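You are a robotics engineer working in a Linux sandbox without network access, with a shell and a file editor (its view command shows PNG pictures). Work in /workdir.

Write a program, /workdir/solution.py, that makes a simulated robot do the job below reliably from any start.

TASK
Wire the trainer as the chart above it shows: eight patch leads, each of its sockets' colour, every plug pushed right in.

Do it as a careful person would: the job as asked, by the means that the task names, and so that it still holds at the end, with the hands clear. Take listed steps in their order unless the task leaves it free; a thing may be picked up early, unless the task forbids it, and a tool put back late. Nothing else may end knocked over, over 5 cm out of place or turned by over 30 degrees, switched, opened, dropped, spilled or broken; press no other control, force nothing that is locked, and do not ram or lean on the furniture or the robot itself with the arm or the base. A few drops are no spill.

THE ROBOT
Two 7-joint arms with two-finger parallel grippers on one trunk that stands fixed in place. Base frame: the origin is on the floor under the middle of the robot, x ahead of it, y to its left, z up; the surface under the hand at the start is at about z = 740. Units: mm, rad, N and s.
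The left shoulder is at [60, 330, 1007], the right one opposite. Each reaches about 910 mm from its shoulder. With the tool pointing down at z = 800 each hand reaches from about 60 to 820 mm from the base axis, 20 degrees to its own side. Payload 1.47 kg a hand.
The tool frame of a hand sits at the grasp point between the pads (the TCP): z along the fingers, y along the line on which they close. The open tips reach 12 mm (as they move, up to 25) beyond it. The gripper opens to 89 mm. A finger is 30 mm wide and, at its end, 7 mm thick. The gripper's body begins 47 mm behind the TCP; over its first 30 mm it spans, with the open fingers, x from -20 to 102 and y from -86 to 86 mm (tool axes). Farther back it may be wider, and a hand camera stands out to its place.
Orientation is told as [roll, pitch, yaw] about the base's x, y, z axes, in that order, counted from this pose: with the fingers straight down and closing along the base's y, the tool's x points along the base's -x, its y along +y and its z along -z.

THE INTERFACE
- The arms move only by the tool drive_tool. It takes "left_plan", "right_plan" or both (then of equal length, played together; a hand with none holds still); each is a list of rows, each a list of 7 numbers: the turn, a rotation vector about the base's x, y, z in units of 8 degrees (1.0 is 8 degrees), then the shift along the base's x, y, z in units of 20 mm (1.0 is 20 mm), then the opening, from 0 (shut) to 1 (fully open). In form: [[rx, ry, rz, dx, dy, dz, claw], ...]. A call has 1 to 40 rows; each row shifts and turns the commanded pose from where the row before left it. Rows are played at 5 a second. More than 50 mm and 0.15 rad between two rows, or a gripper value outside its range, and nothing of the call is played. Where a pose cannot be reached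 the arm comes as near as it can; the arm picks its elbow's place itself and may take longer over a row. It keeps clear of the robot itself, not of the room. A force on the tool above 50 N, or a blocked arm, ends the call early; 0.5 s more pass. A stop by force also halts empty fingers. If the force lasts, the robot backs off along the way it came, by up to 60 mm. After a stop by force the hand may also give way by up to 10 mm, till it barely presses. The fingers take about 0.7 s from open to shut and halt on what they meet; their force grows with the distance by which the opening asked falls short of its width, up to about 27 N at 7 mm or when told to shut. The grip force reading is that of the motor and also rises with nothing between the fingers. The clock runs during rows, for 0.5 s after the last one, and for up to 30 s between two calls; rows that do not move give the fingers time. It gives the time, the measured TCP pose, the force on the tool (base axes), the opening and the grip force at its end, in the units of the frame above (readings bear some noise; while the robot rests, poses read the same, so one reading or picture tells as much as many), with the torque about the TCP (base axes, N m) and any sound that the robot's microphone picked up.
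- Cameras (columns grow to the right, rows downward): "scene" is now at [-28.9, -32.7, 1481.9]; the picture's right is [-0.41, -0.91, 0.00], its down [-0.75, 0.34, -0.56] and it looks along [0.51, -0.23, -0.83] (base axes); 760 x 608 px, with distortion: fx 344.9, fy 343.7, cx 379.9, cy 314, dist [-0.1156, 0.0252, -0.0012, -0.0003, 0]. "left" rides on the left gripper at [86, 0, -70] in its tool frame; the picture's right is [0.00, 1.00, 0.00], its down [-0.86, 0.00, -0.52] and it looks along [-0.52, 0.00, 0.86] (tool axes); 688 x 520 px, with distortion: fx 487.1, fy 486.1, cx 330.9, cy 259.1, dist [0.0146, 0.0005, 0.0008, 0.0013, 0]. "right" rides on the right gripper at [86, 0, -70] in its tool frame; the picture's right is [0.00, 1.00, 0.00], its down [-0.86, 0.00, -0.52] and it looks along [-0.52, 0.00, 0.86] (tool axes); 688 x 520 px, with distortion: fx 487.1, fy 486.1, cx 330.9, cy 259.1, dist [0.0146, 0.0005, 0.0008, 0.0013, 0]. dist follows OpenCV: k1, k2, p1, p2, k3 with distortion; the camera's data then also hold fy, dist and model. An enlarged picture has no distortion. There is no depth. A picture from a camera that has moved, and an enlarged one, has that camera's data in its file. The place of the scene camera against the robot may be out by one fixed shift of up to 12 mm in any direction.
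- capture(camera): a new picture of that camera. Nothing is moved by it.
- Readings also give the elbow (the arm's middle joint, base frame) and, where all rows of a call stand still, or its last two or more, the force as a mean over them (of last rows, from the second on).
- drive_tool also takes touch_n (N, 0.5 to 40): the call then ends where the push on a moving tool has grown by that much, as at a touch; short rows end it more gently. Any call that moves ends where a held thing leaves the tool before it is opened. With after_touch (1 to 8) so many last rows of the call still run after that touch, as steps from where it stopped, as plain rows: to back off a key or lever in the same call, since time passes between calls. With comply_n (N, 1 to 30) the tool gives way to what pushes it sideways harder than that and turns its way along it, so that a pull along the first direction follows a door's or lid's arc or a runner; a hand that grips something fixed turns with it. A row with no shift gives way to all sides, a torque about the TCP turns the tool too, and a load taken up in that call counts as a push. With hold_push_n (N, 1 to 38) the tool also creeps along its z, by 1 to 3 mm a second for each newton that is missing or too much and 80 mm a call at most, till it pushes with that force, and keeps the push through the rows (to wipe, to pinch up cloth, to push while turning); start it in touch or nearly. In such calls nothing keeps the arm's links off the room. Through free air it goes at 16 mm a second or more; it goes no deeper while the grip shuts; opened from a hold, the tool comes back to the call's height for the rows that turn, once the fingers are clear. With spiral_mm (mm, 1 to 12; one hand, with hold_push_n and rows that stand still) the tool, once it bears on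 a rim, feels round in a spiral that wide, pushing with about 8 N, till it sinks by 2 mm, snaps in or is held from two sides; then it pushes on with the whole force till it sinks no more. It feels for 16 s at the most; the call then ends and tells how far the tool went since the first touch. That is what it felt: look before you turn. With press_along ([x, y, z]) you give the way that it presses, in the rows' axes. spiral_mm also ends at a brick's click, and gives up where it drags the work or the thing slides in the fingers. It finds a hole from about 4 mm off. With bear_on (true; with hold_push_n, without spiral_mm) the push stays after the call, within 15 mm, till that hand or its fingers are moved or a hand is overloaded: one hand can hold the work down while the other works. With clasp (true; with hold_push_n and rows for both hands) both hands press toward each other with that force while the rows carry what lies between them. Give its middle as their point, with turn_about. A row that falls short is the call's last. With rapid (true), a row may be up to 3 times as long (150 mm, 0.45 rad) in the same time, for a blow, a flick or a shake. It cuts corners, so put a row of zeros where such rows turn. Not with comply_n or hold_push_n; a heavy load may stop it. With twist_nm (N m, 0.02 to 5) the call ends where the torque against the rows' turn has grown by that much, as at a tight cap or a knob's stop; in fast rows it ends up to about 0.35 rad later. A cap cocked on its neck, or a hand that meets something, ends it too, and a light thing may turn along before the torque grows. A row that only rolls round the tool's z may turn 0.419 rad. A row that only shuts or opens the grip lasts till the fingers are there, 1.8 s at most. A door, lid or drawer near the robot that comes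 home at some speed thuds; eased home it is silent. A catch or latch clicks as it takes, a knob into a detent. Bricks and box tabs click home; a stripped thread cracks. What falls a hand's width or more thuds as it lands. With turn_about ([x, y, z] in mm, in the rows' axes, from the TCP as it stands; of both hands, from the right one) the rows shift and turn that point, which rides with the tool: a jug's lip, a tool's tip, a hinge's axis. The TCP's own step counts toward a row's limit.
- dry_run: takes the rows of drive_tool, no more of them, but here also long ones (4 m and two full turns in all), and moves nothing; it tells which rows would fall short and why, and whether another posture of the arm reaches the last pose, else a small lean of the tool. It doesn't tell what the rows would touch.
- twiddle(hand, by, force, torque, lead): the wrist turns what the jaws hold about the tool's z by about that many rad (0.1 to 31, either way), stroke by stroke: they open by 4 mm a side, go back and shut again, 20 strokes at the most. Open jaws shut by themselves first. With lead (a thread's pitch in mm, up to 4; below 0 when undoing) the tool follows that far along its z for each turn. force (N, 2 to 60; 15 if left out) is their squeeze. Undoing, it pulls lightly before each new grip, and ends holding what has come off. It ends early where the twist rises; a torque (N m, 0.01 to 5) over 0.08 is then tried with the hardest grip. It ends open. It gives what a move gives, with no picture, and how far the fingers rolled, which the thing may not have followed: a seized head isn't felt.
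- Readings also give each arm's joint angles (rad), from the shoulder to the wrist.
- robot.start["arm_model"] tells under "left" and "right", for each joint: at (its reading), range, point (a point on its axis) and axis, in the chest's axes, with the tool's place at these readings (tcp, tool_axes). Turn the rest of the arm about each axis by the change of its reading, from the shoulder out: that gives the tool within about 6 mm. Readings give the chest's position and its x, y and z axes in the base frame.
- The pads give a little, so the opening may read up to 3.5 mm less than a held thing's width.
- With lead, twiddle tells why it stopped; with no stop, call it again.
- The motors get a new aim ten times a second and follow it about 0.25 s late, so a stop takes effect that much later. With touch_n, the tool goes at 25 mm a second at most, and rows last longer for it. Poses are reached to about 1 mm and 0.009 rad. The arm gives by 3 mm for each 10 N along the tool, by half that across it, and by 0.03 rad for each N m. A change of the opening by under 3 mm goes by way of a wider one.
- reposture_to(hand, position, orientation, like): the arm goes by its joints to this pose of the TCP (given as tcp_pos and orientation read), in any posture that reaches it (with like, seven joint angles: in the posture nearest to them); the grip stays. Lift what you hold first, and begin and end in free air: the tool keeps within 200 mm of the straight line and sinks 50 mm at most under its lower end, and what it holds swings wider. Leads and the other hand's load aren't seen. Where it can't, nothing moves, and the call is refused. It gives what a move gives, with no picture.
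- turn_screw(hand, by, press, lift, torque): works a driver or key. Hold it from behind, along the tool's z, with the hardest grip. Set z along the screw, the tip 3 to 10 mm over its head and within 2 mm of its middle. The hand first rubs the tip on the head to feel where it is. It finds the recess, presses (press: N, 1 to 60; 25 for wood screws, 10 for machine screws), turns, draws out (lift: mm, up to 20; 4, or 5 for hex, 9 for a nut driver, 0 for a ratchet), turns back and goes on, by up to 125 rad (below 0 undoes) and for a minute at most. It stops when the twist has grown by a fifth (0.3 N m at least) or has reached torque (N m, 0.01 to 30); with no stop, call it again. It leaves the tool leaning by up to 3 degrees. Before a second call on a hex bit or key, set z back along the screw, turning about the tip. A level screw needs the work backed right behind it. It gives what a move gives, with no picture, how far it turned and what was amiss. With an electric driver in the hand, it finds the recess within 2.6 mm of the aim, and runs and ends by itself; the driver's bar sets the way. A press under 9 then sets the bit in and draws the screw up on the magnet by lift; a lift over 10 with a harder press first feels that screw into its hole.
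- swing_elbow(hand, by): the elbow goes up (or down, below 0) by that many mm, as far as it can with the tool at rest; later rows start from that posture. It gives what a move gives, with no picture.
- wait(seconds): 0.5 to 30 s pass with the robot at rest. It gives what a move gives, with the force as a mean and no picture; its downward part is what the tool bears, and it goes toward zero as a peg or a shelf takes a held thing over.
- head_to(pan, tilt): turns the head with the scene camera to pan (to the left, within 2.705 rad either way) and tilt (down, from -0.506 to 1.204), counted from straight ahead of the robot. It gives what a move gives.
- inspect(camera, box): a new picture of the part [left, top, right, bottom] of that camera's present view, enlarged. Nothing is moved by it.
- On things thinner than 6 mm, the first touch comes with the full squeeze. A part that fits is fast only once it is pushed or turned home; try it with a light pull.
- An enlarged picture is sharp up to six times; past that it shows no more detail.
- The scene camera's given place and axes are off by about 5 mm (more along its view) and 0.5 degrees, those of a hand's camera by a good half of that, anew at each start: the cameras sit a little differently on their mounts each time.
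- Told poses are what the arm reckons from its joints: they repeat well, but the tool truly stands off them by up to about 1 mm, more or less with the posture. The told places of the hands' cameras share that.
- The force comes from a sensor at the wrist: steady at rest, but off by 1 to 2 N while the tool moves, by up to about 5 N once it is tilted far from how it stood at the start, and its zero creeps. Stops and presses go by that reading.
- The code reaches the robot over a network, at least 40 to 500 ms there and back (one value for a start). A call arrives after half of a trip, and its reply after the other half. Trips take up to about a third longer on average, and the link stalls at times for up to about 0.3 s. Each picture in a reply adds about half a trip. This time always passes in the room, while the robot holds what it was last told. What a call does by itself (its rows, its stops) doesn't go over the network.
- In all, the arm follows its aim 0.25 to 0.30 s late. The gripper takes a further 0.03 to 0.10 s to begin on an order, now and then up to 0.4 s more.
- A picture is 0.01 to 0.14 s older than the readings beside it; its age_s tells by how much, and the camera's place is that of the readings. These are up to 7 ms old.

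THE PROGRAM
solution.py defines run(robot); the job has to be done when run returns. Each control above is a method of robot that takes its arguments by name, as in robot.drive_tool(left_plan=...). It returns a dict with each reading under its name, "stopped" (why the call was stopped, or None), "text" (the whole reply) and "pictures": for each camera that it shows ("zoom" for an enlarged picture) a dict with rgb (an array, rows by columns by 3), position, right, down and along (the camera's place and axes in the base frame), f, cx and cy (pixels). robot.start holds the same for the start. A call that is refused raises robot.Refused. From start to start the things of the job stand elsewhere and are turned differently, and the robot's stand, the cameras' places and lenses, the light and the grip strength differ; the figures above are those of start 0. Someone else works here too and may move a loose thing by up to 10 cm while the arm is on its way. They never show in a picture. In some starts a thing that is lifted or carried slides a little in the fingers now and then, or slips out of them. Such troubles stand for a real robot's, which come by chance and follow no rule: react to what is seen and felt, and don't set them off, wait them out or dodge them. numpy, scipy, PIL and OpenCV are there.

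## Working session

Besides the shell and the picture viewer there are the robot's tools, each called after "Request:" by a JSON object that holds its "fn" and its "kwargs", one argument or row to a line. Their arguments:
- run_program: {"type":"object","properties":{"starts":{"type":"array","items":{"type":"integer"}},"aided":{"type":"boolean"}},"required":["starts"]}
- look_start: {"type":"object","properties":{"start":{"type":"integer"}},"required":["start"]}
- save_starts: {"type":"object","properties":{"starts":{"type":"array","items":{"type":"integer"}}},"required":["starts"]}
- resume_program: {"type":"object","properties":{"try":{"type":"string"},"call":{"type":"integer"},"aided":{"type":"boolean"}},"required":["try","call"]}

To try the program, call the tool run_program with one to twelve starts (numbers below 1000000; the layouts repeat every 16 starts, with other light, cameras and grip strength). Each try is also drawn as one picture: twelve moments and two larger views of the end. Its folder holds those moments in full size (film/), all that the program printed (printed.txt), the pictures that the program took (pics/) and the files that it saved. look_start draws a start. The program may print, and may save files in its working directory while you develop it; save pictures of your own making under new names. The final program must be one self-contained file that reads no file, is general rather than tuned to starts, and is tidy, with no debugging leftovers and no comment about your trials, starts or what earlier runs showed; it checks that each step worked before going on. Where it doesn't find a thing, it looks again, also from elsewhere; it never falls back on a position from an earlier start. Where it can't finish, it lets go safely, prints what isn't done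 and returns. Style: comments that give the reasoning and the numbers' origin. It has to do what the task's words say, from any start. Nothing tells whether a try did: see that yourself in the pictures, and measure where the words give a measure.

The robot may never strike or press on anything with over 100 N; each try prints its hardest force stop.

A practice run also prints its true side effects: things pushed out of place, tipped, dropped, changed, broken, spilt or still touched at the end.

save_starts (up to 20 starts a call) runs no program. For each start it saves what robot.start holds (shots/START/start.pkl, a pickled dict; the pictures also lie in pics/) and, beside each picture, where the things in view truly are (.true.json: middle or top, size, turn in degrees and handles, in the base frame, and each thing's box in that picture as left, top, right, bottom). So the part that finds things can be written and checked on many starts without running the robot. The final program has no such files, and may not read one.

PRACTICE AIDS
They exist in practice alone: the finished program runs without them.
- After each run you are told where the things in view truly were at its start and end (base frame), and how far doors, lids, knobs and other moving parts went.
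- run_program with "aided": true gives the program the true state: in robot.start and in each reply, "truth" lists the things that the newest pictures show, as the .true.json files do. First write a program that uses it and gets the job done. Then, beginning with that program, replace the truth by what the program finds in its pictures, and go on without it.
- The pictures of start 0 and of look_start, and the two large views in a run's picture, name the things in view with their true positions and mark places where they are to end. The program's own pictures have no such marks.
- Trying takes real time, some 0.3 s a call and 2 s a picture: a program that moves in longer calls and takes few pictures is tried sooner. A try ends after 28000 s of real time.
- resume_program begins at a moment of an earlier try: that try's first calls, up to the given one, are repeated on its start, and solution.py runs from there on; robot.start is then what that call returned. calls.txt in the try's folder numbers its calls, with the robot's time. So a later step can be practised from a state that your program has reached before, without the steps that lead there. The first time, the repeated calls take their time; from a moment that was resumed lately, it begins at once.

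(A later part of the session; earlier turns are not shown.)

```bash
cd /workdir; cat src/55_plans.py
```

```text
# The fingers meet a plug at 60 degrees: steeper, the gripper would touch the trainer's face when
# the plug is in; flatter, the camera would touch the bench when it is picked up.
SLANT = 60.0
GRIP_BEHIND = 19.0      # the fingertip's middle behind the plug's face: 6 mm spare at the socket
OPEN, NARROW = 26.0, 18.5       # openings that fit between a lead's two plugs, and beside another lead
RELEASE = 17.0          # the opening that fits between sockets
CAGE = 13.7             # the opening in which a 13 mm plug lies free but can't turn
HANG = 287.0            # how far a plug is lifted when the lead's other pin leaves the bench
ARC = 26.0              # the cord arcs out of a level plug, and hangs this far behind its tail
READY = 150.0           # the height at which the hand has room to swivel over the bench
HEADINGS = (45, 0, 90)  # of a held plug as its lead is laid, in degrees from the wall
LOWER_ORDER = (11, 12, 13, 14, 15, 10, 9, 8)
PATIENCE = 12           # setbacks after which a lead is given up
DRAG = 70.0             # a plug dragged by a little more than its length lies in line with the pull

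# How the fingers take a lying plug: at what angle to its pin, how far turned about the upright
# (180: with the camera over the pin), how far behind its face, and how wide open.
Grip = namedtuple("Grip", "slant twist behind opening", defaults=(SLANT, 0, GRIP_BEHIND, OPEN))
USUAL = Grip()
# Slants, twists and places along the plug. For a socket it has to sit in the fingers as usual. A steeper
# grip keeps the camera well off the cord, and can be changed to that. Just to move a plug any will do.
USUAL_GRIPS = ([SLANT], [0], [GRIP_BEHIND])
STEEP_GRIPS = ((90, 75), (0, -18, 18, -35, 35), [GRIP_BEHIND])
ANY_GRIPS = ((90, 75, 105, 60, 120), (0, -18, 18, -35, 35, 180, 162, 198), (GRIP_BEHIND, 8, -2, 28))


def skew(grip):
    """By how much the closing fingers turn the plug, as they bring it square to themselves."""
    return (grip.twist + 90) % 180 - 90


def squared(grip):
    return grip._replace(twist=grip.twist - skew(grip))


def grasp_pose(plug, bench, grip=USUAL):
    """The tool's pose round a lying plug, with the lowest corner of its pads on the bench."""
    axes = turn(UP, grip.twist) @ hold_frame(plug.pin * [1, 1, 0], UP, grip.slant)
    tip = plug.at(grip.behind)
    tip[2] = bench.origin[2] + PAD_CORNER[0] * abs(axes[2, 0])
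    return tip - PAD_CORNER[2] * axes[:, 2], axes


def bite(grip):
    """The length of a plug's body that the pads get between them. Leaning, they reach down to its
    middle only near their lowest corner."""
    lean = np.cos(np.radians(grip.slant))
    toward = np.array([max(-15, 15 - BODY_R / max(abs(lean), 0.01)), 15])
    ends = grip.behind + toward * np.copysign(1, lean) * np.cos(np.radians(grip.twist))
    return np.ptp(np.clip(ends, 0, BODY_LEN + 3))


def askew(grip):
    """Whether the pads get too short a hold on a plug to bring it square to themselves."""
    return skew(grip) != 0 and bite(grip) < 20


def crowding(plug, grip=USUAL):
    """The square mm of cords, and of other plugs, where the fingers come down and close."""
    if plug.around is None:
        return 0.0, 0.0
    lean, half = np.cos(np.radians(grip.slant)), int(grip.opening / 2 + 8.5)      # a finger is 7 mm thick
    # Counted toward the pads' lowest corner, beyond which a leaning finger overhangs the bench.
    toward, aside = np.meshgrid(np.arange(-15, 16 + 12 * abs(lean)), np.arange(-half, half + 1.0))
    behind = toward * np.copysign(1, lean)
    c, s = np.cos(np.radians(grip.twist)), np.sin(np.radians(grip.twist))
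    cells = tuple(np.rint([grip.behind + c * behind + s * aside, c * aside - s * behind]).astype(int) + AROUND)
    # Away from that corner the fingers slope up over a cord that lies flat.
    weight = np.where((15 - toward) * abs(lean) < 5, 1.0, 0.4)
    return float((plug.around[0][cells] * weight).sum()), float(plug.around[1][cells].sum())


def hover_pose(grasp):
    """From here the camera sees the plug ahead of the fingertips."""
    return grasp[0] + 16 * UP - 80 * grasp[1][:, 2], grasp[1]


def shifted(pose, shift):
    return pose[0] + shift, pose[1]


def camera_room(bench, plug, socket):
    """How far to the side of the cord that arcs out of a socket the camera comes down, when its
    free plug is taken by the usual grip. Pressed down, the arc would shove the plug away."""
    position, axes = grasp_pose(plug, bench)
    fingers, camera = bench.local([position, position + axes @ Arm.CAMERA])[:, 1] - SOCKETS[socket, 1]
    return camera * np.sign(fingers)


def swing(bench, pin, goal):
    """The turn about the upright, in degrees, from one heading of a plug to another. Of two ways
    that are nearly as long it is the one by which the pin points away from the trainer, since by
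    the other a plugged cord winds round the fingers."""
    first, last = (np.degrees(np.arctan2(-p @ bench.axes[:, 1], -p @ bench.axes[:, 0])) for p in (pin, goal))
    return last - first if abs(last - first) < 235 else (last - first + 180) % 360 - 180


def moving_poses(bench, plug, grip, place, last):
    """Lift a plug, carry it over and lower it till it is nearly at its place, with the hand as for the grip `last`."""
    lifted = shifted(grasp_pose(plug, bench, grip), 60 * UP - 15 * plug.pin)
    target = grasp_pose(place, bench, last)
    over = shifted(target, 60 * UP)
    halfway = (lifted[0] + over[0]) / 2, turn(UP, (swing(bench, plug.pin, place.pin) - skew(grip)) / 2) @ lifted[1]
    return [lifted, halfway, over, shifted(target, 16 * UP)]


def lifting_poses(bench, plug, over):
    """Lift a lead by this plug: straight up at first, since the pin may be next to the trainer's side,
    then to over a point. A plug under the chart's corner is first drawn back from there."""
    grasp, pin = grasp_pose(plug, bench), usual_hold(None).at(-PIN_LEN)
    for back in (15, 45, 75, 105):
        poses = [shifted(grasp, height * UP - back * plug.pin) for height in ((170,) if back == 15 else (35, 170))]
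        poses += [hanging_pose(bench, over, plug.pin, HANG + h) for h in (-60, 30)]
        path = line_of_poses(shifted(poses[-3], -60 * UP), poses[-3]) + line_of_poses(*poses[-3:-1]) + poses[-1:]
        if bench.gap(np.array([position + axes @ pin for position, axes in path])).min() > 8:
            return poses
    return None


def hanging_pose(bench, below, pin, height):
    """The tool's pose that holds a plug level along `pin`, with its cord hanging over a point."""
    return shifted(grasp_pose(Plug(None, below + (ARC + PLUG_LEN) * pin, pin), bench), height * UP)


def laying_poses(bench, free, pin):
    """With the held plug along `pin`: lower the hanging one and drag it till it lies as `free`.
    Held 180 mm high, the cord is just taut 145 mm from the lying plug's tail."""
    touch = free.at(-PIN_LEN - DRAG)
    return [hanging_pose(bench, touch, pin, HANG + 30), hanging_pose(bench, touch, pin, HANG - 10),
            hanging_pose(bench, free.at(PLUG_LEN + 145), pin, 180)]


def lead_line(bench, socket, free):
    """About where a lead with one plug in lies: straight out from its socket, then round to the free plug."""
    root, tail = bench.point([-105, SOCKETS[socket, 1], 0]), free.at(PLUG_LEN)
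    corner = bench.point([bench.local(tail)[0] - 10, SOCKETS[socket, 1], 0])
    t = np.linspace(0, 1, 24)[:, None]
    return np.vstack([(1 - t) ** 2 * root + 2 * t * (1 - t) * corner + t ** 2 * tail, free.at(np.arange(34, -16, -8))])


def nearest(points, others):
    """For each point, the distance to the nearest of the others."""
    return np.linalg.norm(points[:, None] - others, axis=2).min(1, initial=np.inf)


def as_held(plug, pose):
    """A plug in the axes of the tool."""
    return Plug(plug.colour, (plug.face - pose[0]) @ pose[1], plug.pin @ pose[1])


def usual_hold(colour, grip=USUAL):
    """The plug in the tool's axes after a grip. The hand's camera shows it 1.4 mm nearer to the
    fingertips than its measures alone would put it."""
    plug = Plug(colour, (BODY_R - 1.4) * UP, [1, 0, 0])
    return as_held(plug, grasp_pose(plug, Bench(np.zeros(3), 0), squared(grip)))


def slant_of(held):
    return np.degrees(np.arctan2(-held.pin[0], held.pin[2]))


def pin_pose(held, tip, pin, back):
    """The tool's pose that puts the held plug's pin tip at a point, pointing along `pin`."""
    squaring = Rotation.from_rotvec(np.cross(held.pin, unit(held.pin * [1, 0, 1]))).as_matrix()
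    axes = hold_frame(pin, back, slant_of(held)) @ squaring
    return tip - axes @ held.at(-PIN_LEN), axes


class WayIn:
    """How a hand comes to a socket: it leans over the face toward `back`, which is
    `azimuth` degrees from up the slope toward the left."""

    def __init__(self, bench, hand, socket, azimuth):
        self.bench, self.hand, self.socket, self.azimuth = bench, hand, socket, azimuth
        self.hole, self.out = bench.point(SOCKETS[socket]), bench.way(FACE_N)
        self.back = bench.way(turn(FACE_N, azimuth) @ FACE_UP)
        self.aside = np.cross(self.out, self.back)
        self.plan, self.cost = None, 0.0        # the arm's plan, from the entry in and out again

    def pose(self, held, out, back=0.0, aside=0.0):
        """The tool's pose with the pin's tip so many mm from the socket's mouth."""
        return pin_pose(held, self.hole + out * self.out + back * self.back + aside * self.aside,
                        -self.out, self.back)

    def standoff(self, held, aside=0.0):
        """Here the camera sees the socket past the plug, and bare face behind the plug."""
        return self.pose(held, 25, 42, aside + (0 if self.socket < 8 else -8 * np.sign(self.azimuth)))

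    def entry(self):
        """Where the way in begins: above the plugs that are in, and the arcs of their cords."""
        held = usual_hold(None)
        position, axes = self.standoff(held)
        height = self.bench.local(position + axes @ held.at(-PIN_LEN))[2]
        return position + self.bench.way([-40, 0, (192 if self.socket < 8 else 130) - height]), axes

    def ready(self, plug):
        """Before the hand swivels to the entry, it holds its plug level in front of the trainer,
        between the socket and a lying plug."""
        x, y, _ = self.bench.local(plug.at(PLUG_LEN))
        return self.bench.point([min(x, -150), (2 * SOCKETS[self.socket, 1] + y) / 3, 0])

    def way_out(self, pose):
        """Back along the fingers to where the plug can be seen, then clear of the cords."""
        seen = shifted(pose, -55 * pose[1][:, 2])
        return [seen, shifted(seen, 35 * self.back + 35 * self.out + 45 * UP)]

    def in_and_out(self, held):
        seated = self.pose(held, -PIN_LEN)
        return [self.standoff(held), seated, *self.way_out(seated)]

    def room(self, plugged):
        """How far the opening fingers stay from the plugs in other sockets."""
        if not plugged:
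            return np.inf
        heights = np.arange(0, PLUG_LEN + 1, 3.0)
        position, axes = self.pose(usual_hold(None), -PIN_LEN)
        x, y, z = ((self.bench.point(SOCKETS[list(plugged), None] + heights[:, None] * FACE_N) - position) @ axes).T
        # Half the gripper's width along the tool, from pictures: pad, finger, its joint, knuckles.
        half = RELEASE / 2 + np.interp(z, [-47, -30, -20, -16, 7, 9], [42, 20, 20, 13.5, 13.5, 7])
        gaps = np.array([np.abs(x) - np.where(z > -47, 15, 20), np.abs(y) - half, z - PAD_CORNER[2]])
        radius = np.interp(heights, [BODY_LEN, PLUG_LEN], [BODY_R, TAIL_R])[:, None]
        return (np.linalg.norm(np.maximum(gaps, 0), axis=0) - radius).min()


class Litter:
    """What the newest pictures showed lying on the bench: a map for each colour, and the plugs."""

    CELL = 2.0

    def __init__(self):
        self.corner = np.array([BENCH_FRONT - 30, -660.0])
        x, y = np.meshgrid(np.arange(self.corner[0], BENCH_BACK, self.CELL),
                           np.arange(self.corner[1], -self.corner[1], self.CELL), indexing="ij")
        self.cells = np.stack([x, y, np.full_like(x, 3.0)], -1)
        self.maps = {colour: np.zeros(x.shape, bool) for colour in COLOURS}
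        self.plugs = []

    def note(self, view, bench, plugged):
        """Take in a picture. Returns the plugs that it shows."""
        free = 1 - hidden_mask(view, bench, plugged)
        free[[0, -1]] = free[:, [0, -1]] = 0
        plane = bench.point(self.cells)
        seen = (view.sample(free, plane) > 0) & (np.linalg.norm(plane - view.eye, axis=2) < 700)
        for colour, chance in view.colours().items():
            self.maps[colour][seen] = view.sample(chance, plane)[seen] > 0.25
        found = lying_plugs(view, bench, plugged)
        for plug in found:
            plug.around = surroundings(view, plug, found)
        self.plugs = found + [p for p in self.plugs
                              if not seen[self.index(bench, p.at(np.array([-5, 20, 45])))].all()
                              and all(np.linalg.norm(p.at(15) - q.at(15)) > 12 for q in found)]
        return found

    def index(self, bench, points):
        k = np.rint((bench.local(points)[..., :2] - self.corner) / self.CELL).astype(int)
        return tuple(np.moveaxis(np.clip(k, 0, np.array(self.cells.shape[:2]) - 1), -1, 0))

    def joined(self, bench, plug):
        """The cells that its colour runs on to from a plug, and the other plugs there, nearest first."""
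        # Grown by a cell or two, a cord is still in one piece where another one crosses it.
        parts = ndimage.label(ndimage.binary_dilation(self.maps[plug.colour], iterations=2))[0]
        mine = np.isin(parts, parts[self.index(bench, plug.at(np.arange(5, 40, 5)))]) & (parts > 0)
        others = [p for p in self.plugs if p.colour == plug.colour and mine[self.index(bench, p.at(15))]
                  and np.linalg.norm(p.at(15) - plug.at(15)) > 12]
        return mine, sorted(others, key=lambda p: np.linalg.norm(p.face - plug.face))

    def without(self, bench, plug, mates=1):
        """The litter as it will be once a plug's lead is lifted, with `mates` more plugs on the bench."""
        (cells, others), rest = self.joined(bench, plug), copy.copy(self)
        # More plugs than that mean that another lead touches this one, and can't be told from it.
        if len(others) <= mates:
            rest.maps = {**self.maps, plug.colour: self.maps[plug.colour] & ~cells}
        rest.plugs = [p for p in self.plugs if p not in others[:mates] and not p.matches(plug)]
        return rest

    def add(self, bench, plug):
        """Enter a plug that has been laid down but not yet seen."""
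        self.maps[plug.colour][self.index(bench, plug.at(np.arange(-PIN_LEN, 100, self.CELL)))] = True

    def room(self, colours=COLOURS):
        """For each cell, the distance to the nearest lead."""
        return cv2.distanceTransform(1 - np.any([self.maps[c] for c in colours], axis=0).astype(np.uint8),
                                     cv2.DIST_L2, 3).clip(0, 500) * self.CELL
```

```bash
cd /workdir; cat src/50_rig.py
```

```text
class Setback(Exception):
    """A step didn't work. The job then gets clear, looks again and goes on from what it finds."""


class Plan:
    """Ways for an arm through a line of poses: the postures in which they begin and end, and the
    cost of the worst posture on each. `pose` is the last pose, `cost` that of the best way."""

    def __init__(self, hand, first, last, costs, pose):
        self.hand, self.first, self.last, self.costs, self.pose = hand, first, last, costs, pose
        self.cost = costs.min(initial=np.inf)

    @classmethod
    def none(cls, hand):
        return cls(hand, np.zeros((0, 7)), np.zeros((0, 7)), np.zeros(0), None)


class Rig:
    """The robot's controls, in terms of poses (position, axes) and postures."""

    def __init__(self, robot):
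        self.robot, self.now = robot, dict(robot.start)
        self.arms = {h: Arm(robot.start, h) for h in HANDS}
        self.claw = {h: float(np.clip(self.width(h) / FULL_OPEN, 0, 1)) for h in HANDS}
        self.aim = {h: self.pose(h) for h in HANDS}     # the commanded poses, from which rows count
        self.parked = set()
        self.bench = None
        self.cords = np.zeros((0, 4))       # spheres round the plugged leads, which free travel keeps off
        self.sounds = ""                    # what has been heard since this was last emptied
        self.rng = np.random.default_rng(2)
        self.mounts = {}
        for hand in HANDS:
            picture = self.picture(hand)
            self.mounts[hand] = Mount(picture, self.pose(hand))
            self.mounts[hand].learn(picture, self.width(hand))

    def call(self, name, **args):
        try:
            reply = getattr(self.robot, name)(**args)
        except self.robot.Refused as refusal:
            DEV_log("refused", refusal)  # DEV
            raise Setback("%s was refused: %s" % (name, refusal))
        self.now.update(reply)
        self.sounds += "".join(line for line in reply["text"].splitlines() if line.startswith("heard"))
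        DEV_call(self, name, args, reply)  # DEV
        return reply

    def pose(self, hand):
        return (np.array(self.now[hand + "_tcp_pos"], float),
                Rotation.from_euler("xyz", self.now[hand + "_orientation"]).as_matrix() @ TOOL_DOWN)

    def joints(self, hand):
        return np.array(self.now[hand + "_joint angles"], float)

    def width(self, hand):
        return self.now[hand + "_grip_width"]

    def force(self, hand):
        return np.array(self.now[hand + "_ft_force"], float)

    def picture(self, camera):
        return self.call("capture", camera=camera)["pictures"][camera]

    def look(self, hand):
        picture, mount = self.picture(hand), self.mounts[hand]
        if not mount.known and self.width(hand) > FULL_OPEN - 3:
            mount.learn(picture, self.width(hand))
        return mount.view(picture, self.pose(hand), self.width(hand))

    def zoom(self, box):
        return View(self.call("inspect", camera="scene", box=[int(b) for b in box])["pictures"]["zoom"])

    def drive(self, hand, poses, speed=150.0, opening=None, rest=0, gently=False, **options):
        """Move the tool along straight lines through the poses, at about `speed` mm/s; `gently`, so
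        that a hanging lead doesn't swing. Returns False if the move was stopped."""
        if opening is not None:
            self.claw[hand] = float(np.clip(opening / FULL_OPEN, 0, 1))
        path = [self.aim[hand]]
        for goal in poses:
            path += line_of_poses(path[-1], goal, min(speed / 5, 45), min(speed / 1100 + 0.02, 0.14))
        path = (eased(path) if gently else path) + path[-1:] * rest
        for part in (path[k:k + 41] for k in range(0, len(path) - 1, 40)):
            rows = [[*(Rotation.from_matrix(b[1] @ a[1].T).as_rotvec(degrees=True) / 8).tolist(),
                     *((b[0] - a[0]) / 20).tolist(), self.claw[hand]] for a, b in zip(part, part[1:])]
            reply = self.call("drive_tool", **{hand + "_plan": rows}, **options)
            self.aim[hand] = part[-1]
            if "on the row's line" in reply["text"]:
                # After a touch the commanded pose stays on the way, as far along as the tool got.
                fine = part[:1] + [p for a, b in zip(part, part[1:]) for p in line_of_poses(a, b, 0.2)]
                self.aim[hand] = min(fine, key=lambda p: np.linalg.norm(p[0] - self.pose(hand)[0]))
            elif reply["stopped"] or "now the measured" in reply["text"]:
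                self.aim[hand] = self.pose(hand)
            DEV_err(self, hand)  # DEV
            if reply["stopped"]:
                return False
        return True

    def grip(self, hand, opening):
        self.drive(hand, [], opening=opening, rest=1)

    def reposture(self, hand, q):
        """Go to a posture by the joints. False if the robot refuses."""
        position, axes = self.arms[hand].pose(q)
        try:
            reply = self.call("reposture_to", hand=hand, position=position.tolist(), like=list(map(float, q)),
                              orientation=Rotation.from_matrix(axes @ TOOL_DOWN).as_euler("xyz").tolist())
        except Setback:
            return False
        self.aim[hand] = self.pose(hand) if reply["stopped"] else (position, axes)
        DEV_err(self, hand)  # DEV
        if reply["stopped"]:
            raise Setback("the %s arm was stopped: %s" % (hand, reply["stopped"]))
        return True

    def gaps(self, hand, Q, travelling=False):
        """Clearance of the links and of the hand. A plan for later leaves out an arm that will be
        parked by then. In free travel there is a third one, from the plugged cords."""
        arm, other = self.arms[hand], self.arms[OTHER[hand]].bulk(self.joints(OTHER[hand]))
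        if not travelling:
            return arm.clearance(Q, self.bench, other if OTHER[hand] in self.parked else None)
        cords = np.linalg.norm(arm.balls(Q)[:, :, None] - self.cords[:, :3], axis=3) - self.cords[:, 3] - arm.radii[:, None]
        return np.array([*arm.clearance(Q, self.bench, other), cords.min((1, 2), initial=1e3)])

    def posture_cost(self, hand, Q, hand_gap):
        links, tool = self.gaps(hand, Q)
        cost = self.arms[hand].strain(Q) + np.clip(40 - links, 0, None) / 15
        return np.where((links > 8) & (tool > hand_gap), cost, np.inf)

    def plan(self, hand, poses, hand_gap=2.0, keep=20):
        """The ways in which an arm can carry its tool along straight lines through the poses."""
        Q = self.arms[hand].postures(poses[0], self.joints(hand))
        costs, chosen = self.posture_cost(hand, Q, hand_gap) if len(Q) else np.zeros(0), []
        for k in np.argsort(costs):
            if np.isfinite(costs[k]) and all(np.abs(Q[k] - Q[j]).max() > 0.3 for j in chosen):
                chosen.append(k)
        chosen = chosen[:keep]
        return self.extend(Plan(hand, Q[chosen], Q[chosen], costs[chosen], poses[0]), poses[1:], hand_gap)

    def extend(self, plan, poses, hand_gap=2.0):
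        """The ways of a plan that get on through further poses."""
        for pose in poses:
            if not len(plan.costs):
                break
            steps, good = self.arms[plan.hand].follow(plan.last, line_of_poses(plan.pose, pose, 35, 0.2))
            along = self.posture_cost(plan.hand, steps.reshape(-1, 7), hand_gap).reshape(steps.shape[:2])
            costs = np.maximum(plan.costs, along.max(0))
            good &= np.isfinite(costs)
            plan = Plan(plan.hand, plan.first[good], steps[-1][good], costs[good], pose)
        return plan

    def swivel_costs(self, starts, plan, anchor):
        """What it costs to go from each of some postures to each beginning of a plan by turning all
        joints evenly, with a plug in hand whose cord ends at `anchor`. The tool must keep near the
        straight way and turn little more than it has to, else the cord winds round the fingers."""
        share, shape = np.linspace(0, 1, 9)[:, None], (len(starts), len(plan.first), 9)
        Q = starts[:, None, None] + (plan.first - starts[:, None])[:, :, None] * share
        tcp, axes = (v.reshape(shape + v.shape[1:]) for v in self.arms[plan.hand].chain(Q.reshape(-1, 7))[:2])

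        def angles(A, B):
            return np.arccos(np.clip(((A * B).sum((-2, -1)) - 1) / 2, -1, 1))

        held = usual_hold(None)
        stray = np.linalg.norm(tcp - tcp[:, :, :1] * (1 - share) - tcp[:, :, -1:] * share, axis=3).max(2)
        detour = angles(axes[:, :, 1:], axes[:, :, :-1]).sum(2) - angles(axes[:, :, 0], axes[:, :, -1])
        stretch = np.linalg.norm(tcp + axes @ held.at(PLUG_LEN) - anchor, axis=3).max(2)
        height = self.bench.gap(tcp + axes @ held.at(-PIN_LEN)).min(2)
        costs = (stray / 80) ** 2 + (detour / 0.6) ** 2 + np.clip(stretch - 230, 0, None) / 10 + np.clip(65 - height, 0, None) / 6
        costs[(costs > 12) | (stretch > CORD_LEN - 5) | (axes[..., 2, 2].max(2) > 0.2)] = np.inf
        near = np.isfinite(costs)
        if near.any():
            # The links keep 8 mm clear and the hand 12, unless drive_tool has already brought them closer.
            gaps = np.reshape(self.gaps(plan.hand, Q[near].reshape(-1, 7)), (2, -1, 9))
            costs[near] += np.where((gaps > np.minimum([[[8]], [[12]]], gaps[..., :1] - 2)).all((0, 2)), 0, np.inf)
        return costs + plan.costs

    def link(self, plan, following, anchor):
        """The ways of a plan from whose end the arm can swivel on into another plan."""
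        if max(plan.cost, following.cost) == np.inf:
            return Plan.none(plan.hand)
        costs = np.maximum(plan.costs, self.swivel_costs(plan.last, following, anchor).min(1))
        good = np.isfinite(costs)
        return Plan(plan.hand, plan.first[good], plan.last[good], costs[good], following.pose)

    def swivel(self, plan, anchor):
        """Turn the hand, with a plug in it, to the beginning of a plan."""
        hand = plan.hand
        for _ in range(8):
            costs = self.swivel_costs(self.joints(hand)[None], plan, anchor)[0]
            goal = plan.first[costs.argmin()]
            DEV_log("swivel", round(costs.min(), 1), round(plan.costs[costs.argmin()], 1), self.joints(hand), goal)  # DEV
            if costs.min() == np.inf:
                break
            share = self.approach(hand, goal)
            if share == 1 and np.abs(self.joints(hand) - goal).max() < 0.6:
                return
            # Where reposture_to won't go, the tool is driven over the first third of the way.
            if not share and not self.drive(hand, [self.arms[hand].pose(q) for q in np.linspace(self.joints(hand), goal, 10)[1:4]]):
                break
        raise Setback("the %s hand can't be turned with the lead in it" % hand)

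    def effort(self, hand, Q):
        """A cost for the way from the present posture: the big joints count most."""
        return np.linalg.norm((Q - self.joints(hand)) * [1, 1, 0.8, 0.8, 0.5, 0.5, 0.35], axis=-1)

    def route(self, hand, stops):
        """Postures to pass on the way to the last of `stops`, each reached by turning all joints evenly:
        these stops if that way is clear, else others. None if no way is found."""
        arm, start, goal = self.arms[hand], self.joints(hand), stops[-1]
        ends = np.array([start, goal])
        end_gaps, end_places = self.gaps(hand, ends, True), arm.chain(ends)[0]

        def clear(A, B):
            n = int(np.abs(B - A).max() / 0.12) + 3
            Q = (A + (B - A) * np.linspace(0, 1, n)[:, None, None]).reshape(-1, 7)
            # The links keep 15 mm clear, the hand 35 and all 65 from cords, except near ends that are closer.
            away = np.linalg.norm(arm.chain(Q)[0][:, None] - end_places, axis=2)
            needed = np.minimum([[15], [35], [65]], (end_gaps[:, None] - 3 + np.maximum(away - 30, 0) / 6).min(2))
            return (self.gaps(hand, Q, True) > needed).all(0).reshape(n, -1).all(0)

        if clear(start[None], goal[None])[0]:
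            return [goal]
        if clear(np.array([start] + stops[:-1]), np.array(stops)).all():
            return stops
        for spread in (0.2, 0.35, 0.6, 0.6, 1.0, 1.0):
            # Postures strewn about the straight way; one, or two in turn, are tried as a detour.
            share = self.rng.uniform(0.1, 0.9, (400, 1))
            via = np.clip(start + (goal - start) * share + self.rng.normal(size=(400, 7)) * spread,
                          arm.limits[:, 0] + 0.15, arm.limits[:, 1] - 0.15)
            via = via[clear(via, via)]
            via = via[np.argsort(np.linalg.norm(via - start, axis=1) + np.linalg.norm(via - goal, axis=1))[:60]]
            if not len(via):
                continue
            first, last = clear(start[None], via), clear(via, goal[None])
            if (first & last).any():
                return [via[(first & last).argmax()], goal]
            pairs = np.array([(a, b) for a in via[first][:10] for b in via[last][:10]])
            if len(pairs):
                linked = clear(pairs[:, 0], pairs[:, 1])
                if linked.any():
                    return [*pairs[linked.argmax()], goal]
        return None

    def travel(self, hand, goals, costs):
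        """Go through free air to the best of these postures that has a way to it. False if none has.
        The arm may end a move in another posture than it was asked to, so the rest of the way is
        checked anew after each."""
        for k in np.argsort(costs + 0.7 * self.effort(hand, goals))[:4]:
            stops = [goals[k]]
            for _ in range(10):
                stops = self.route(hand, stops)
                share = stops and self.approach(hand, stops[0])
                if share == 1 and len(stops) == 1 and np.abs(self.joints(hand) - goals[k]).max() < 0.6:
                    return True
                if not share or share == 1 and len(stops) == 1:
                    break
                stops = stops[int(share):]
        return False

    def approach(self, hand, q):
        """Go all the way to a posture, else half or a quarter of it. Returns that share, or 0.
        reposture_to strays from an even turn of the joints where that takes the tool 200 mm off
        the straight line or 50 mm under it."""
        start = self.joints(hand)
        if np.abs(q - start).max() < 0.02:
            return 1
        for share in (1, 0.5, 0.25):
            end = start + share * (q - start)
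            path = self.arms[hand].chain(np.linspace(start, end, 11))[0]
            stray = np.linalg.norm(path - np.linspace(path[0], path[-1], 11), axis=1).max()
            if stray < 170 and path[:, 2].min() > path[[0, -1], 2].min() - 40 and self.reposture(hand, end):
                return share
        return 0

    def reach(self, hand, options):
        """Travel to the best of [(pose, cost)] in free air."""
        goals, costs = np.zeros((0, 7)), np.zeros(0)
        for pose, extra in sorted(options, key=lambda o: o[1]):
            if len(goals) and (costs + 0.7 * self.effort(hand, goals)).min() < extra + 0.7:
                break
            plan = self.plan(hand, [pose], 30, keep=5)
            if len(plan.costs):
                clear = (self.gaps(hand, plan.first, True) > [[8], [8], [50]]).all(0)
                goals, costs = np.vstack([goals, plan.first[clear]]), np.r_[costs, plan.costs[clear] + extra]
        return self.travel(hand, goals, costs)

    def look_at(self, hand, target, distance, tilts=(15, 30, 45), swing=20):
        """A picture of a point from above, tilted toward the wall by one of `tilts`, or None."""
        mount, options = self.mounts[hand], []
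        for tilt, turned in itertools.product(tilts, (0, -swing, swing, -2 * swing, 2 * swing)):
            way = turn(UP, turned) @ self.bench.way([1, 0, 0])
            along = np.sin(np.radians(tilt)) * way - np.cos(np.radians(tilt)) * UP
            right = np.cross(UP, way)
            axes = np.column_stack([right, np.cross(along, right), along]) @ mount.axes.T
            options.append(((target - along * distance - axes @ mount.eye, axes),
                            abs(tilt - tilts[0]) / 20 + abs(turned) / 25))
        if not self.reach(hand, options):
            return None
        # Wide open, the fingers leave the middle of the picture free.
        if self.claw[hand] < 1:
            self.grip(hand, FULL_OPEN)
        view = self.look(hand)
        self.grip(hand, OPEN)
        return view
```

```bash
cd /workdir; cat dev/lg.sh; cat dev/s3.sh; cat dev/devlib.py | head -80; grep -nE "SETBACK|\] berth|move plug|pull cord|cord overhead|passed its limit|pop" runs/021_start62/log.txt | cut -c1-200 | head -40
```

```text
#!/bin/bash
# lg.sh run start from to
awk -v a=$3 -v b=$4 '{n=substr($1,2)+0; if ($1 ~ /^\[[0-9]+$/ && n>=a && n<=b) print}' /workdir/runs/$(printf %03d $1)_start$2/log.txt | sed -e 's/\["[a-z]* joints allow[^"]*",\? \?\]\?//' -e 's/  */ /g' | cut -c1-${5:-210}
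#!/bin/bash
# very compact summary: s3.sh run start
grep -E "===|SETBACK|move plug|pull cord|heard.*(pop|thud)" /workdir/runs/$(printf %03d $1)_start$2/log.txt | sed -E -e 's/^\[([0-9]+) [0-9]+s [0-9]+r\]/\1/' -e 's/=== lead ([0-9]+) ([0-9]+) None/==B\2/' -e 's/=== lead ([0-9]+) ([0-9]+) ([0-9]+)/==T\1/' -e 's/([0-9])\.[0-9]*/\1/g' -e 's/drive_tool.*heard.*(pop|thud).*/\U\1/' -e 's/reposture_to.*heard.*(pop|thud).*/\U\1/' -e 's/  */ /g' -e 's/SETBACK/!!/' -e 's/ to \[.*//' -e 's/the (left|right) hand was stopped: stopped in row [0-9]+ \((left|right) hand\): /STOP /' -e 's/the force on the tool changed by as much as was asked.*/touch/' -e "s/the free [a-z]+ plug couldn't be taken as it lay/not taken/" | cut -c1-${3:-62} | awk '{ if ($2 ~ /^==/) printf " %s@%s", substr($2,3),$1; else printf " {%s}", $0 } END {print ""}'
import time, pickle
np.set_printoptions(precision=2, suppress=True, linewidth=170)
DEV = {"t": time.time(), "t0": time.time(), "n": 0, "verbose": True}
def DEV_log(*a):
    with open(DEV.get("file", "log.txt"), "a") as f: print(f"[{DEV['n']} {DEV.get('clock', 0):.0f}s {time.time()-DEV['t0']:.0f}r]", *a, file=f)
def DEV_call(rig, name, args, reply):
    DEV["n"] += 1; DEV["name"]=name; t = time.time(); c = rig.now.get("clock", 0)
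    if reply.get("pictures"):
        keep = {k: v for k, v in rig.now.items() if k not in ("pictures", "arm_model", "text")}
        keep["pictures"] = {k: {**p, "rgb": cv2.imencode(".jpg", p["rgb"][..., ::-1], [1, 97, cv2.IMWRITE_JPEG_SAMPLING_FACTOR, cv2.IMWRITE_JPEG_SAMPLING_FACTOR_444])[1]} for k, p in reply["pictures"].items()}
        keep["mounts"] = {h: (m.eye, m.axes) for h, m in getattr(rig, "mounts", {}).items()}
        b = getattr(rig, "bench", None); keep["bench"] = b and (b.origin, b.yaw)
        pickle.dump(keep, open(f"c{DEV['n']:04d}.pkl", "wb"))
    if DEV["verbose"] or reply.get("stopped"):
        h = args.get("hand") or ("left" if "left_plan" in args else "right" if "right_plan" in args else None)
        if h: DEV_log("   ", name, h, f"{c-DEV.get('clock',0):.1f}s {t-DEV['t']:.1f}r", rig.pose(h)[0], "F", rig.force(h), "w", rig.width(h), "q", rig.joints(h), (reply.get("stopped") or "").replace("the force on the tool changed by as much as was asked; the commanded pose now lies on the row's line, as far along as the tool got","TOUCH")[:300],
            [l for l in reply.get("text","").splitlines() if not l.startswith(("left_","right_","chest","head ","clock","truth","stopped"))] or "")
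    DEV["t"] = t; DEV["clock"] = c
def DEV_err(rig,hand):
    p,a=rig.pose(hand); q,b=rig.aim[hand]
    with open("err.txt","a") as f: print(DEV['n'],DEV['name'],*(p-q).round(2),round(np.degrees(angle_between(a,b)),2),round(float(np.linalg.norm(rig.force(hand))),1),int(bool(rig.now.get("stopped"))),file=f)
def DEV_shot(job):
    rig=job.rig
    if "box" not in DEV:
        v=View(rig.picture("scene")); uv=v.project(job.bench.point([[x,y,z] for x,z in ((-260,0),(70,180)) for y in (-330,330)]))
        DEV["box"]=[*np.maximum(uv.min(0),0),*np.minimum(uv.max(0),v.size)]
    rig.zoom(DEV["box"]); DEV_log("shot")
def DEV_truth(job,way):
    if "truth" not in job.rig.robot.start or not DEV.get("truth"): return
    r=job.rig.robot.capture(camera=way.hand); hole=job.bench.point(SOCKETS[way.socket])
    t=[x for x in r.get("truth",[]) if x["name"].endswith("plug") and np.linalg.norm(np.array(x["centre"])-hole)<30]
    DEV_log("truth",way.socket,[(x["centre"],x.get("foot_top_z"),x.get("tilt")) for x in t])
193:[140 302s 516r] SETBACK the yellow plug isn't where it was
207:[148 321s 542r] berth yellow [-150.69 -281.11    6.5 ] [ 0.26 -0.97  0.  ] to [-195.  -250.     6.5] [ 0. -1.  0.] (75, 0, 19.0, 18.5) 2.1457189342304717
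502:[346 692s 1249r] berth green [-180.   -168.85    6.5 ] [-0.17 -0.98  0.  ] to [-195.  -208.     6.5] [ 0. -1.  0.] (90, 18, 19.0, 36.8) 1.9946063626509214
629:[426 835s 1492r] berth yellow [-191.42  241.33    6.5 ] [-0.2   0.98  0.  ] to [-216.   -118.37    6.5 ] [-0.5  -0.87  0.  ] (90, 0, 19.0, 18.5) 6.4286993632843
656:[446 889s 1643r] SETBACK the yellow plug slipped out of the fingers
692:[469 927s 1701r] pull cord yellow [-160.    75.     1.5] to [-195.   -34.     6.5] [ 0. -1.  0.] (90, 0, np.int64(0), 26.0) 0.0
704:[477 958s 1761r] SETBACK the free yellow plug couldn't be taken as it lay
739:[499 996s 1804r] pull cord yellow [-177.    92.     1.5] to [-195.   -34.     6.5] [ 0. -1.  0.] (90, 0, np.int64(0), 26.0) 0.734725203517624
752:[508 1028s 1871r] SETBACK the free yellow plug couldn't be taken as it lay
788:[531 1066s 1918r] pull cord yellow [-175.    81.     1.5] to [-205.87  133.57    6.5 ] [-0.26  0.97  0.  ] (90, 0, np.int64(0), 26.0) 0.3727323686984719
801:[540 1096s 1977r] SETBACK the free yellow plug couldn't be taken as it lay
874:[593 1180s 2105r] SETBACK the free yellow plug couldn't be taken as it lay
899:[614 1207s 2135r] SETBACK the free yellow plug couldn't be taken as it lay
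924:[635 1234s 2167r] SETBACK the free yellow plug couldn't be taken as it lay
949:[656 1261s 2200r] SETBACK the free yellow plug couldn't be taken as it lay
974:[677 1289s 2227r] SETBACK the free yellow plug couldn't be taken as it lay
999:[698 1316s 2256r] SETBACK the free yellow plug couldn't be taken as it lay
1024:[719 1344s 2286r] SETBACK the free yellow plug couldn't be taken as it lay
1049:[740 1373s 2320r] SETBACK the free yellow plug couldn't be taken as it lay
1074:[761 1402s 2352r] SETBACK the free yellow plug couldn't be taken as it lay
1099:[782 1430s 2384r] SETBACK the free yellow plug couldn't be taken as it lay
1124:[803 1458s 2419r] SETBACK the free yellow plug couldn't be taken as it lay
1149:[824 1485s 2456r] SETBACK the free yellow plug couldn't be taken as it lay
1204:[845 1526s 2509r] SETBACK no way to the red plug
1273:[890 1617s 2628r] move plug blue [ 70.95 276.85   6.5 ] to [-70.  285.    6.5] [ 0.05 -1.    0.  ] (90, 0, 19.0, 26.0) 0.9372086593065172
1290:[903 1656s 2681r] SETBACK a lead had to be moved first
1410:[983 1811s 2987r] cord overhead [-151.25  152.36   -0.  ]
1446:[1010 1861s 3108r] SETBACK the red plug sits badly in the fingers
1471:[1027 1897s 3182r] SETBACK the left hand was stopped: stopped in row 2 (left hand): the held thing left the tool; the commanded pose is now the measured one
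1486:[1036 1914s 3210r] berth red [-204.89  -68.98    6.5 ] [-0.69 -0.73  0.  ] to [-195.   -82.     6.5] [ 0. -1.  0.] (90, 0, 19.0, 26.0) 1.2130490113777201
```

```bash
cd /workdir; sed -n 640,700p src_v3/60_job.py; cat src/20_arm.py | sed -n 1,138p
```

```text
                    return True
        return False

    def tail(self, socket):
        return seated_plug(self.bench, socket).at(PLUG_LEN)

    def carrying_poses(self, plug, way):
        return [shifted(grasp_pose(plug, self.bench), 40 * UP), hanging_pose(self.bench, way.ready(plug), plug.pin, READY)]

    def plan_carrying(self, plug, way, anchor):
        """A plan for taking the free plug of the lead in socket `anchor` to another socket."""
        plan = self.plan_taking(way.hand, plug, lambda grasp: self.carrying_poses(plug, way))
        return self.rig.link(plan, way.plan, self.tail(anchor))

    def lay_again(self, lead, seconds):
        """The free plug can't be taken: pull the other one out, lift the lead and lay it anew."""
        rig, bench, held, anchor = self.rig, self.bench, usual_hold(lead.colour), self.anchor(lead)
        litter = self.litter.without(bench, lead.free, 0)
        for way, heading in itertools.product(self.ways_in(anchor, HANDS[int(SOCKETS[anchor, 1] < 0)]), HEADINGS):
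            standoff, seated, seen, clear = way.in_and_out(held)
            level, top = (hanging_pose(bench, way.ready(lead.free), bench.way(turn(UP, -SIDE[way.hand] * heading)[:, 0]), height)
                          for height in (READY, HANG + 30))
            laying = self.plan_laying(lead, rig.plan(way.hand, [level, top]), [top], way, seconds, litter)
            if laying:
                plan = rig.link(rig.plan(way.hand, [clear, seen, seated, standoff, way.entry()], keep=30), laying.plan, level[0])
                if plan.cost < 9:
                    DEV_log("lay again", round(laying.cost, 1), self.bench.local(laying.free.face), laying.free.pin)  # DEV
                    self.unplug(way, plan)
                    self.litter = litter
                    self.go(way.hand, [standoff, way.entry()], 100)
                    rig.swivel(laying.plan, level[0])
                    self.lay_and_insert(lead, laying, way)
                    return

    def second_end(self, lead):
        anchor = self.anchor(lead)
        plug = self.find_free_plug(lead) and lead.free
        ways = self.ways_in(lead.upper + lead.lower - anchor, self.at_work()[0])
        if plug:
            # Its own cord may pass under it, and does no harm there.
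            for way in ways if plug.crowding < 2.5 * CROWDED and self.failures(plug) < 2 else ():
                plan = self.plan_carrying(plug, way, anchor)
                if plan.cost < 9:
                    self.take(plug, plan, 2.5 * CROWDED)
                    self.litter = self.litter.without(self.bench, plug, 0)
                    self.go(way.hand, self.carrying_poses(plug, way), 140)
                    self.rig.swivel(way.plan, self.tail(anchor))
                    self.insert(way)
                    return
            lanes = self.lanes(lead, anchor, self.litter.without(self.bench, plug, 0))
            for way, hand in itertools.product(ways, self.at_work()) if self.failures(plug) < 4 else ():
                place = self.move_plug(hand, plug, lanes, lambda p: self.plan_carrying(p, way, anchor).cost < 6)
                if place:
                    self.litter, lead.free = self.litter.without(self.bench, plug, 0), place
                    raise Setback("the free plug had to be moved first")
        self.lay_again(lead, ways)
        raise Setback("the free %s plug couldn't be taken as it lay" % lead.colour)

    # ---- the whole job ----

    def next_lead(self):
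class Arm:
    """Kinematics of one arm from robot.start["arm_model"], with spheres for its bulk.

    drive_tool solves the joints locally and stalls at a joint's end, so postures are chosen here."""

    # Spheres: (index of the joint that carries it, offset from that joint's point with all joints
    # at zero, radius). The radii are generous guesses from the scene camera's view of the arm.
    LINK_BALLS = [(1, (0, 0, 110), 68), (1, (0, 0, 200), 62), (3, (0, 0, 0), 100),
                  (3, (-77, 0, 95), 68), (3, (-77, 0, 180), 55), (3, (-77, 0, 260), 62),
                  (4, (0, 0, 0), 80), (5, (-76, 0, 0), 58), (5, (-76, 0, 60), 48)]
    CAMERA = (86, 0, -72)
    # Spheres in the tool frame: flange, body, cable box, knuckles, camera and its bracket, fingers.
    HAND_BALLS = [((0, 0, -140), 42), ((0, 22, -100), 38), ((0, -22, -100), 38),
                  ((0, 50, -125), 25), ((0, -50, -125), 25), ((0, 30, -55), 22), ((0, -30, -55), 22),
                  (CAMERA, 22), ((60, 0, -105), 16), ((0, 0, -15), 20), ((0, 0, 10), 10)]

    def __init__(self, start, hand):
        model, chest = start["arm_model"][hand], np.array(start["chest position"], float)
        self.hand = hand
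        self.limits = np.array(model["range"], float)
        # Beyond these the wrist folds into the forearm, and the forearm into the upper arm.
        self.limits[5, 1] = min(self.limits[5, 1], 2.45)
        self.limits[3, 1] = min(self.limits[3, 1], 2.93)
        self._set(np.array(model["point"]) + chest, unit(model["axis"]), np.array(model["tcp"]) + chest,
                  Rotation.from_matrix(np.array(model["tool_axes"]).T).as_matrix())
        tcp, axes, points, joint_axes, _ = self.chain(-np.array([model["at"]], float))
        self._set(points[0], joint_axes[0], tcp[0], axes[0])
        self.shoulder = self.points[0]
        self.radii = np.array([b[2] for b in self.LINK_BALLS] + [b[1] for b in self.HAND_BALLS], float)
        self.rng = np.random.default_rng(1)

    def _set(self, points, axes, tcp, tool):
        self.points, self.axes, self.tcp, self.tool = points, axes, tcp, tool
        self.skew = [np.cross(np.eye(3), a) for a in axes]

    def chain(self, Q):
        """For postures Q (n x 7): TCP, tool axes, joint points, joint axes and link rotations."""
        R, t = np.broadcast_to(np.eye(3), (len(Q), 3, 3)), np.zeros((len(Q), 3))
        points, axes, links = [], [], []
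        sin, cos = np.sin(Q), np.cos(Q)
        for i, K in enumerate(self.skew):
            p = R @ self.points[i] + t
            points.append(p)
            axes.append(R @ self.axes[i])
            R = R @ (np.eye(3) + sin[:, i, None, None] * K + (1 - cos[:, i, None, None]) * (K @ K))
            t = p - R @ self.points[i]
            links.append(R)
        return R @ self.tcp + t, R @ self.tool, np.stack(points, 1), np.stack(axes, 1), links

    def pose(self, q):
        tcp, axes = self.chain(np.array([q], float))[:2]
        return tcp[0], axes[0]

    def balls(self, Q):
        tcp, axes, points, _, links = self.chain(Q)
        return np.stack([points[:, j] + links[j] @ np.array(o, float) for j, o, _ in self.LINK_BALLS]
                        + [tcp + axes @ np.array(o, float) for o, _ in self.HAND_BALLS], 1)

    @staticmethod
    def _jacobian(tcp, points, axes):
        # Lengths count in units of 300 mm, so that they weigh about as much as radians.
        return np.concatenate([np.cross(axes, tcp[:, None] - points) / 300, axes], 2).transpose(0, 2, 1)

    def solve(self, pose, Q, rounds=40):
        """Damped least squares from each posture of Q. Returns the postures and which arrived."""
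        Q = np.array(Q, float)
        low, high = self.limits[:, 0] + 0.06, self.limits[:, 1] - 0.06
        for _ in range(rounds + 1):
            tcp, R, points, axes, _ = self.chain(Q)
            miss = np.hstack([(pose[0] - tcp) / 300,
                              Rotation.from_matrix(pose[1] @ R.transpose(0, 2, 1)).as_rotvec()])
            size = np.linalg.norm(miss, axis=1, keepdims=True)
            if size.max() < 5e-4:
                break
            J = self._jacobian(tcp, points, axes)
            # A joint near its end is moved less, and the spare freedom is used to lead it away.
            near = np.clip(1 - (high - Q) / 0.4, 0, 1) - np.clip(1 - (Q - low) / 0.4, 0, 1)
            away = -0.25 * near * np.abs(near) * np.minimum(1, 8 * size)
            W = J * (1.02 - np.abs(near) ** 2)[:, None]
            want = miss * np.minimum(1, 0.5 / (size + 1e-9)) - (J @ away[..., None])[..., 0]
            dual = np.linalg.solve(W @ J.transpose(0, 2, 1) + 4e-4 * np.eye(6), want[..., None])
            step = away + (W.transpose(0, 2, 1) @ dual)[..., 0]
            Q = np.clip(Q + step / np.maximum(1, np.abs(step).max(1, keepdims=True) / 0.6), low, high)
        return Q, size[:, 0] < 2e-3

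    def postures(self, pose, near=None, count=72):
        """A spread of postures that reach the pose."""
        if np.linalg.norm(pose[0] - 247 * pose[1][:, 2] - self.shoulder) > 725:
            return np.zeros((0, 7))     # the wrist, 247 mm behind the TCP, is out of reach
        seeds = self.rng.uniform([-2.6, -1.2, -2.6, 1.0, -3, -1.3, -3], [2.6, 1.2, 2.6, 2.5, 3, 1.9, 3], (count, 7))
        if near is not None:
            seeds[:count // 3] = near + self.rng.normal(size=(count // 3, 7)) * 0.45
            seeds[0] = near
        Q, ok = self.solve(pose, np.clip(seeds, *self.limits.T))
        return Q[ok]

    def follow(self, Q, poses):
        """Carry postures along a line of poses. Returns all steps (poses x n x 7) and which got through."""
        steps, good = [], np.ones(len(Q), bool)
        for pose in poses:
            nxt, ok = self.solve(pose, Q, 8)
            good &= ok & (np.abs(nxt - Q).max(1) < 0.45)
            Q = nxt
            steps.append(Q)
        return np.array(steps), good

    def strain(self, Q):
        """A cost that grows near the ends of the joints and near singular postures."""
        tcp, _, points, axes, _ = self.chain(Q)
        weakest = np.linalg.svd(self._jacobian(tcp, points, axes), compute_uv=False)[:, -1]
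        room = np.minimum(Q - self.limits[:, 0], self.limits[:, 1] - Q)
        return (6 * (np.clip(1 - room / 0.45, 0, 1) ** 2).sum(1)
                + 8 * np.clip(1 - weakest / 0.25, 0, 1) ** 2)

    def clearance(self, Q, bench, other=None):
        """Per posture: how far the links, and how far the hand, stay from the room and the robot."""
        B, r, n = self.balls(Q), self.radii, len(self.LINK_BALLS)
        gap = bench.gap(B) if bench is not None else B[..., 2] - 900
        # The mast of the head stands at x = -100; the arm's own column is under its shoulder.
        gap = np.minimum(gap, np.hypot(B[..., 0] + 100, B[..., 1]) - np.where(B[..., 2] > 1350, 130, 60))
        column = B[:, 3:] - self.shoulder
        column[..., 2] = np.maximum(column[..., 2], 0)
        gap[:, 3:] = np.minimum(gap[:, 3:], np.linalg.norm(column, axis=2) - 85)
        upper = np.linalg.norm(B[:, 6:, None] - B[:, None, :3], axis=3) - r[:3]
        gap[:, 6:] = np.minimum(gap[:, 6:], upper.min(2))
        fore = np.linalg.norm(B[:, n:, None] - B[:, None, 3:6], axis=3) - r[3:6]
        gap[:, n:] = np.minimum(gap[:, n:], fore.min(2) + 10)
        if other is not None:       # the robot itself halts its arms about 45 mm apart by these spheres
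            gap = np.minimum(gap, (np.linalg.norm(B[:, :, None] - other[0], axis=3) - other[1]).min(2) - 50)
        gap -= r
        return gap[:, :n].min(1), gap[:, n:].min(1)

    def bulk(self, q):
        """Centres and radii of the whole arm at a posture, as an obstacle for the other one."""
        column = self.shoulder + np.outer([0, -120, -240], UP)
        return np.vstack([self.balls(np.array([q], float))[0], column]), np.r_[self.radii, 105, 70, 70]
```

```bash
cd /workdir; dev/lg.sh 21 62 426 447 260 | grep -vE "capture" | sed -e 's/ q \[[^]]*\]//' | cut -c1-220
```

```text
[426 833s 1488r] drive_tool left 1.9s 1.4r [ 365.6 75.4 1006.4] F [-0.6 0.1 0.3] w 25.7 
[426 835s 1489r] survey [-80. 164.] r(-123,146) 0.88 c0/0 r(-95,170) 0.93 c0/0 y(-191,241) 0.94 c57/0 y(-161,129) 0.74 c41/0 b(108,275) 0.76 c0/0 b(71,268) 0.59 c0/0
[426 835s 1490r] free plug doubts [11, 10] [[300.0, 128.0], [51.0, 230.0]]
[426 835s 1490r] free plug 11 [-161.92 129.97 6.5 ] [0.04 1. 0. ] expected [-161.68 128.57 6.5 ] [0.04 1. 0. ]
[426 835s 1490r] free plug 10 [-191.42 241.33 6.5 ] [-0.2 0.98 0. ] expected [-165. 265. 6.5] [-0. 1. 0.]
[426 835s 1490r] way in 4 left (np.float64(0.4), 33)
[426 835s 1490r] way in 4 right (np.float64(0.4), -33)
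[426 835s 1492r] berth yellow [-191.42 241.33 6.5 ] [-0.2 0.98 0. ] to [-216. -118.37 6.5 ] [-0.5 -0.87 0. ] (90, 0, 19.0, 18.5) 6.4286993632843
[426 835s 1492r] take left yellow [-191.42 241.33 6.5 ] [-0.2 0.98 0. ] Grip(slant=90, twist=0, behind=19.0, opening=18.5) (54.58724389516283, 0.0) 6.4286993632843
[427 835s 1496r] drive_tool left 5.1s 7.5r [ 365.6 75.4 1006.4] F [-0.3 -0.1 0.2] w 18.7 
[428 840s 1499r] reposture_to left 2.8s 3.2r [268.5 134.7 861.7] F [-0.3 0. 0.8] w 18.7 
[429 843s 1501r] close look [([1.7, -1.5], np.float64(0.82))]
[430 843s 1502r] drive_tool left 1.5s 1.5r [270.1 132.5 841.2] F [-0.4 0.5 0.2] w 18.7 
[431 844s 1505r] drive_tool left 3.5s 3.3r [269.8 132.8 774.1] F [-0.2 0.3 0.2] w 18.7 
[432 848s 1509r] drive_tool left 1.6s 3.9r [270.2 131.7 768.5] F [-0.2 0.3 2.2] w 18.7 stopped in row 4 (left hand): TOUCH 
[432 849s 1509r] touch [ 0.17 -0.46 2.59]
[433 849s 1511r] at hand -0.4 -2.0 -0 score 0.94
[434 849s 1514r] drive_tool left 1.5s 3.0r [270.1 131.8 768.7] F [0. 0.2 1.2] w 12.7 
[434 851s 1514r] closed 19.0 12.7
[435 851s 1517r] drive_tool left 1.1s 2.9r [269.7 132.9 790.5] F [-0.3 0.3 0.1] w 12.7 
[436 852s 1568r] drive_tool left 16.0s 50.8r [ 254.8 -181.1 785.3] F [-0.3 0.2 0.6] w 12.7 
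[437 868s 1577r] drive_tool left 2.1s 9.4r [ 255.5 -180.8 771.2] F [-0.7 0. 1.4] w 12.7 stopped in row 7 (left hand): TOUCH 
[437 870s 1577r] change grip [-0.53 -0.65 1.14]
[438 870s 1583r] drive_tool left 1.6s 5.3r [ 255.2 -180.5 771.1] F [-0.5 0.4 0.2] w 13.2 
[439 872s 1587r] drive_tool left 1.3s 4.5r [ 255.2 -180.4 769.3] F [-0.7 0.4 0.7] w 13.2 stopped in row 3 (left hand): TOUCH 
[439 873s 1587r] touch [-0.83 -0.25 -0.76]
[440 873s 1589r] at hand 2.1 -0.9 -11 score 0.63
[441 873s 1594r] drive_tool left 1.6s 4.5r [ 255.2 -180.2 769.8] F [-0.6 0.4 1.7] w 12.5 
[441 875s 1594r] closed 19.0 12.5
[442 875s 1599r] drive_tool left 1.1s 5.3r [ 255.1 -180.2 794.6] F [-0.5 0.1 0.2] w 1.9 
[444 876s 1622r] drive_tool left 6.2s 20.4r [ 242.7 -162.6 919.5] F [-0.6 0.1 0.5] w 1.9 
[444 882s 1622r] swivel 6.6 0.8 [-1.05 -0.18 2.1 2.17 0.9 0.81 1.5 ] [-1.48 -0.3 2.02 1.9 0.88 1.14 -2.61]
[445 882s 1639r] reposture_to left 5.7s 17.3r [434. -73.8 981.4] F [-0.3 0.1 0.2] w 1.9 
[446 888s 1643r] drive_tool left 1.5s 4.5r [473.9 -73.7 950.9] F [-0.7 0.3 0.1] w 1.9 
[446 889s 1643r] SETBACK the yellow plug slipped out of the fingers
[447 889s 1648r] drive_tool left 1.2s 4.1r [473.7 -73.7 950.8] F [-0.7 0.1 0.4] w 16.8 'heard: thud']
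```

```bash
cd /workdir; dev/s3.sh 21 63; grep -nE "=== lead 1 " runs/021_start63/log.txt
```

```text
 B11@16 B12@52 B13@94 T3@126 {184 !! the pin didn't go into socket 3} T3@192 B14@235 T5@267 {325 !! the pin didn't go into socket 5} {328 !! STOP touch} T5@333 {349 move plug green [-110 -38 6 ]} {362 !! STOP touch} T5@364 {369 move plug green [-123 -37 6 ]} {379 !! STOP the held thing left the tool; the commanded pose i} T5@387 B15@433 T6@464 T7@496 B10@533 T4@566 {584 !! the fingers didn't close on the yellow lead alone} T4@586 {610 !! the fingers didn't close on the yellow lead alone} T4@612 T2@641 B9@671 B8@708 {716 pull cord blue [151 328 1]} {725 !! a lead had to be moved first} B8@727 T1@758 T0@799
1053:[708 1328s 2519r] === lead 1 8 None
1083:[727 1382s 2582r] === lead 1 8 None
1129:[758 1451s 2688r] === lead 1 8 8
```

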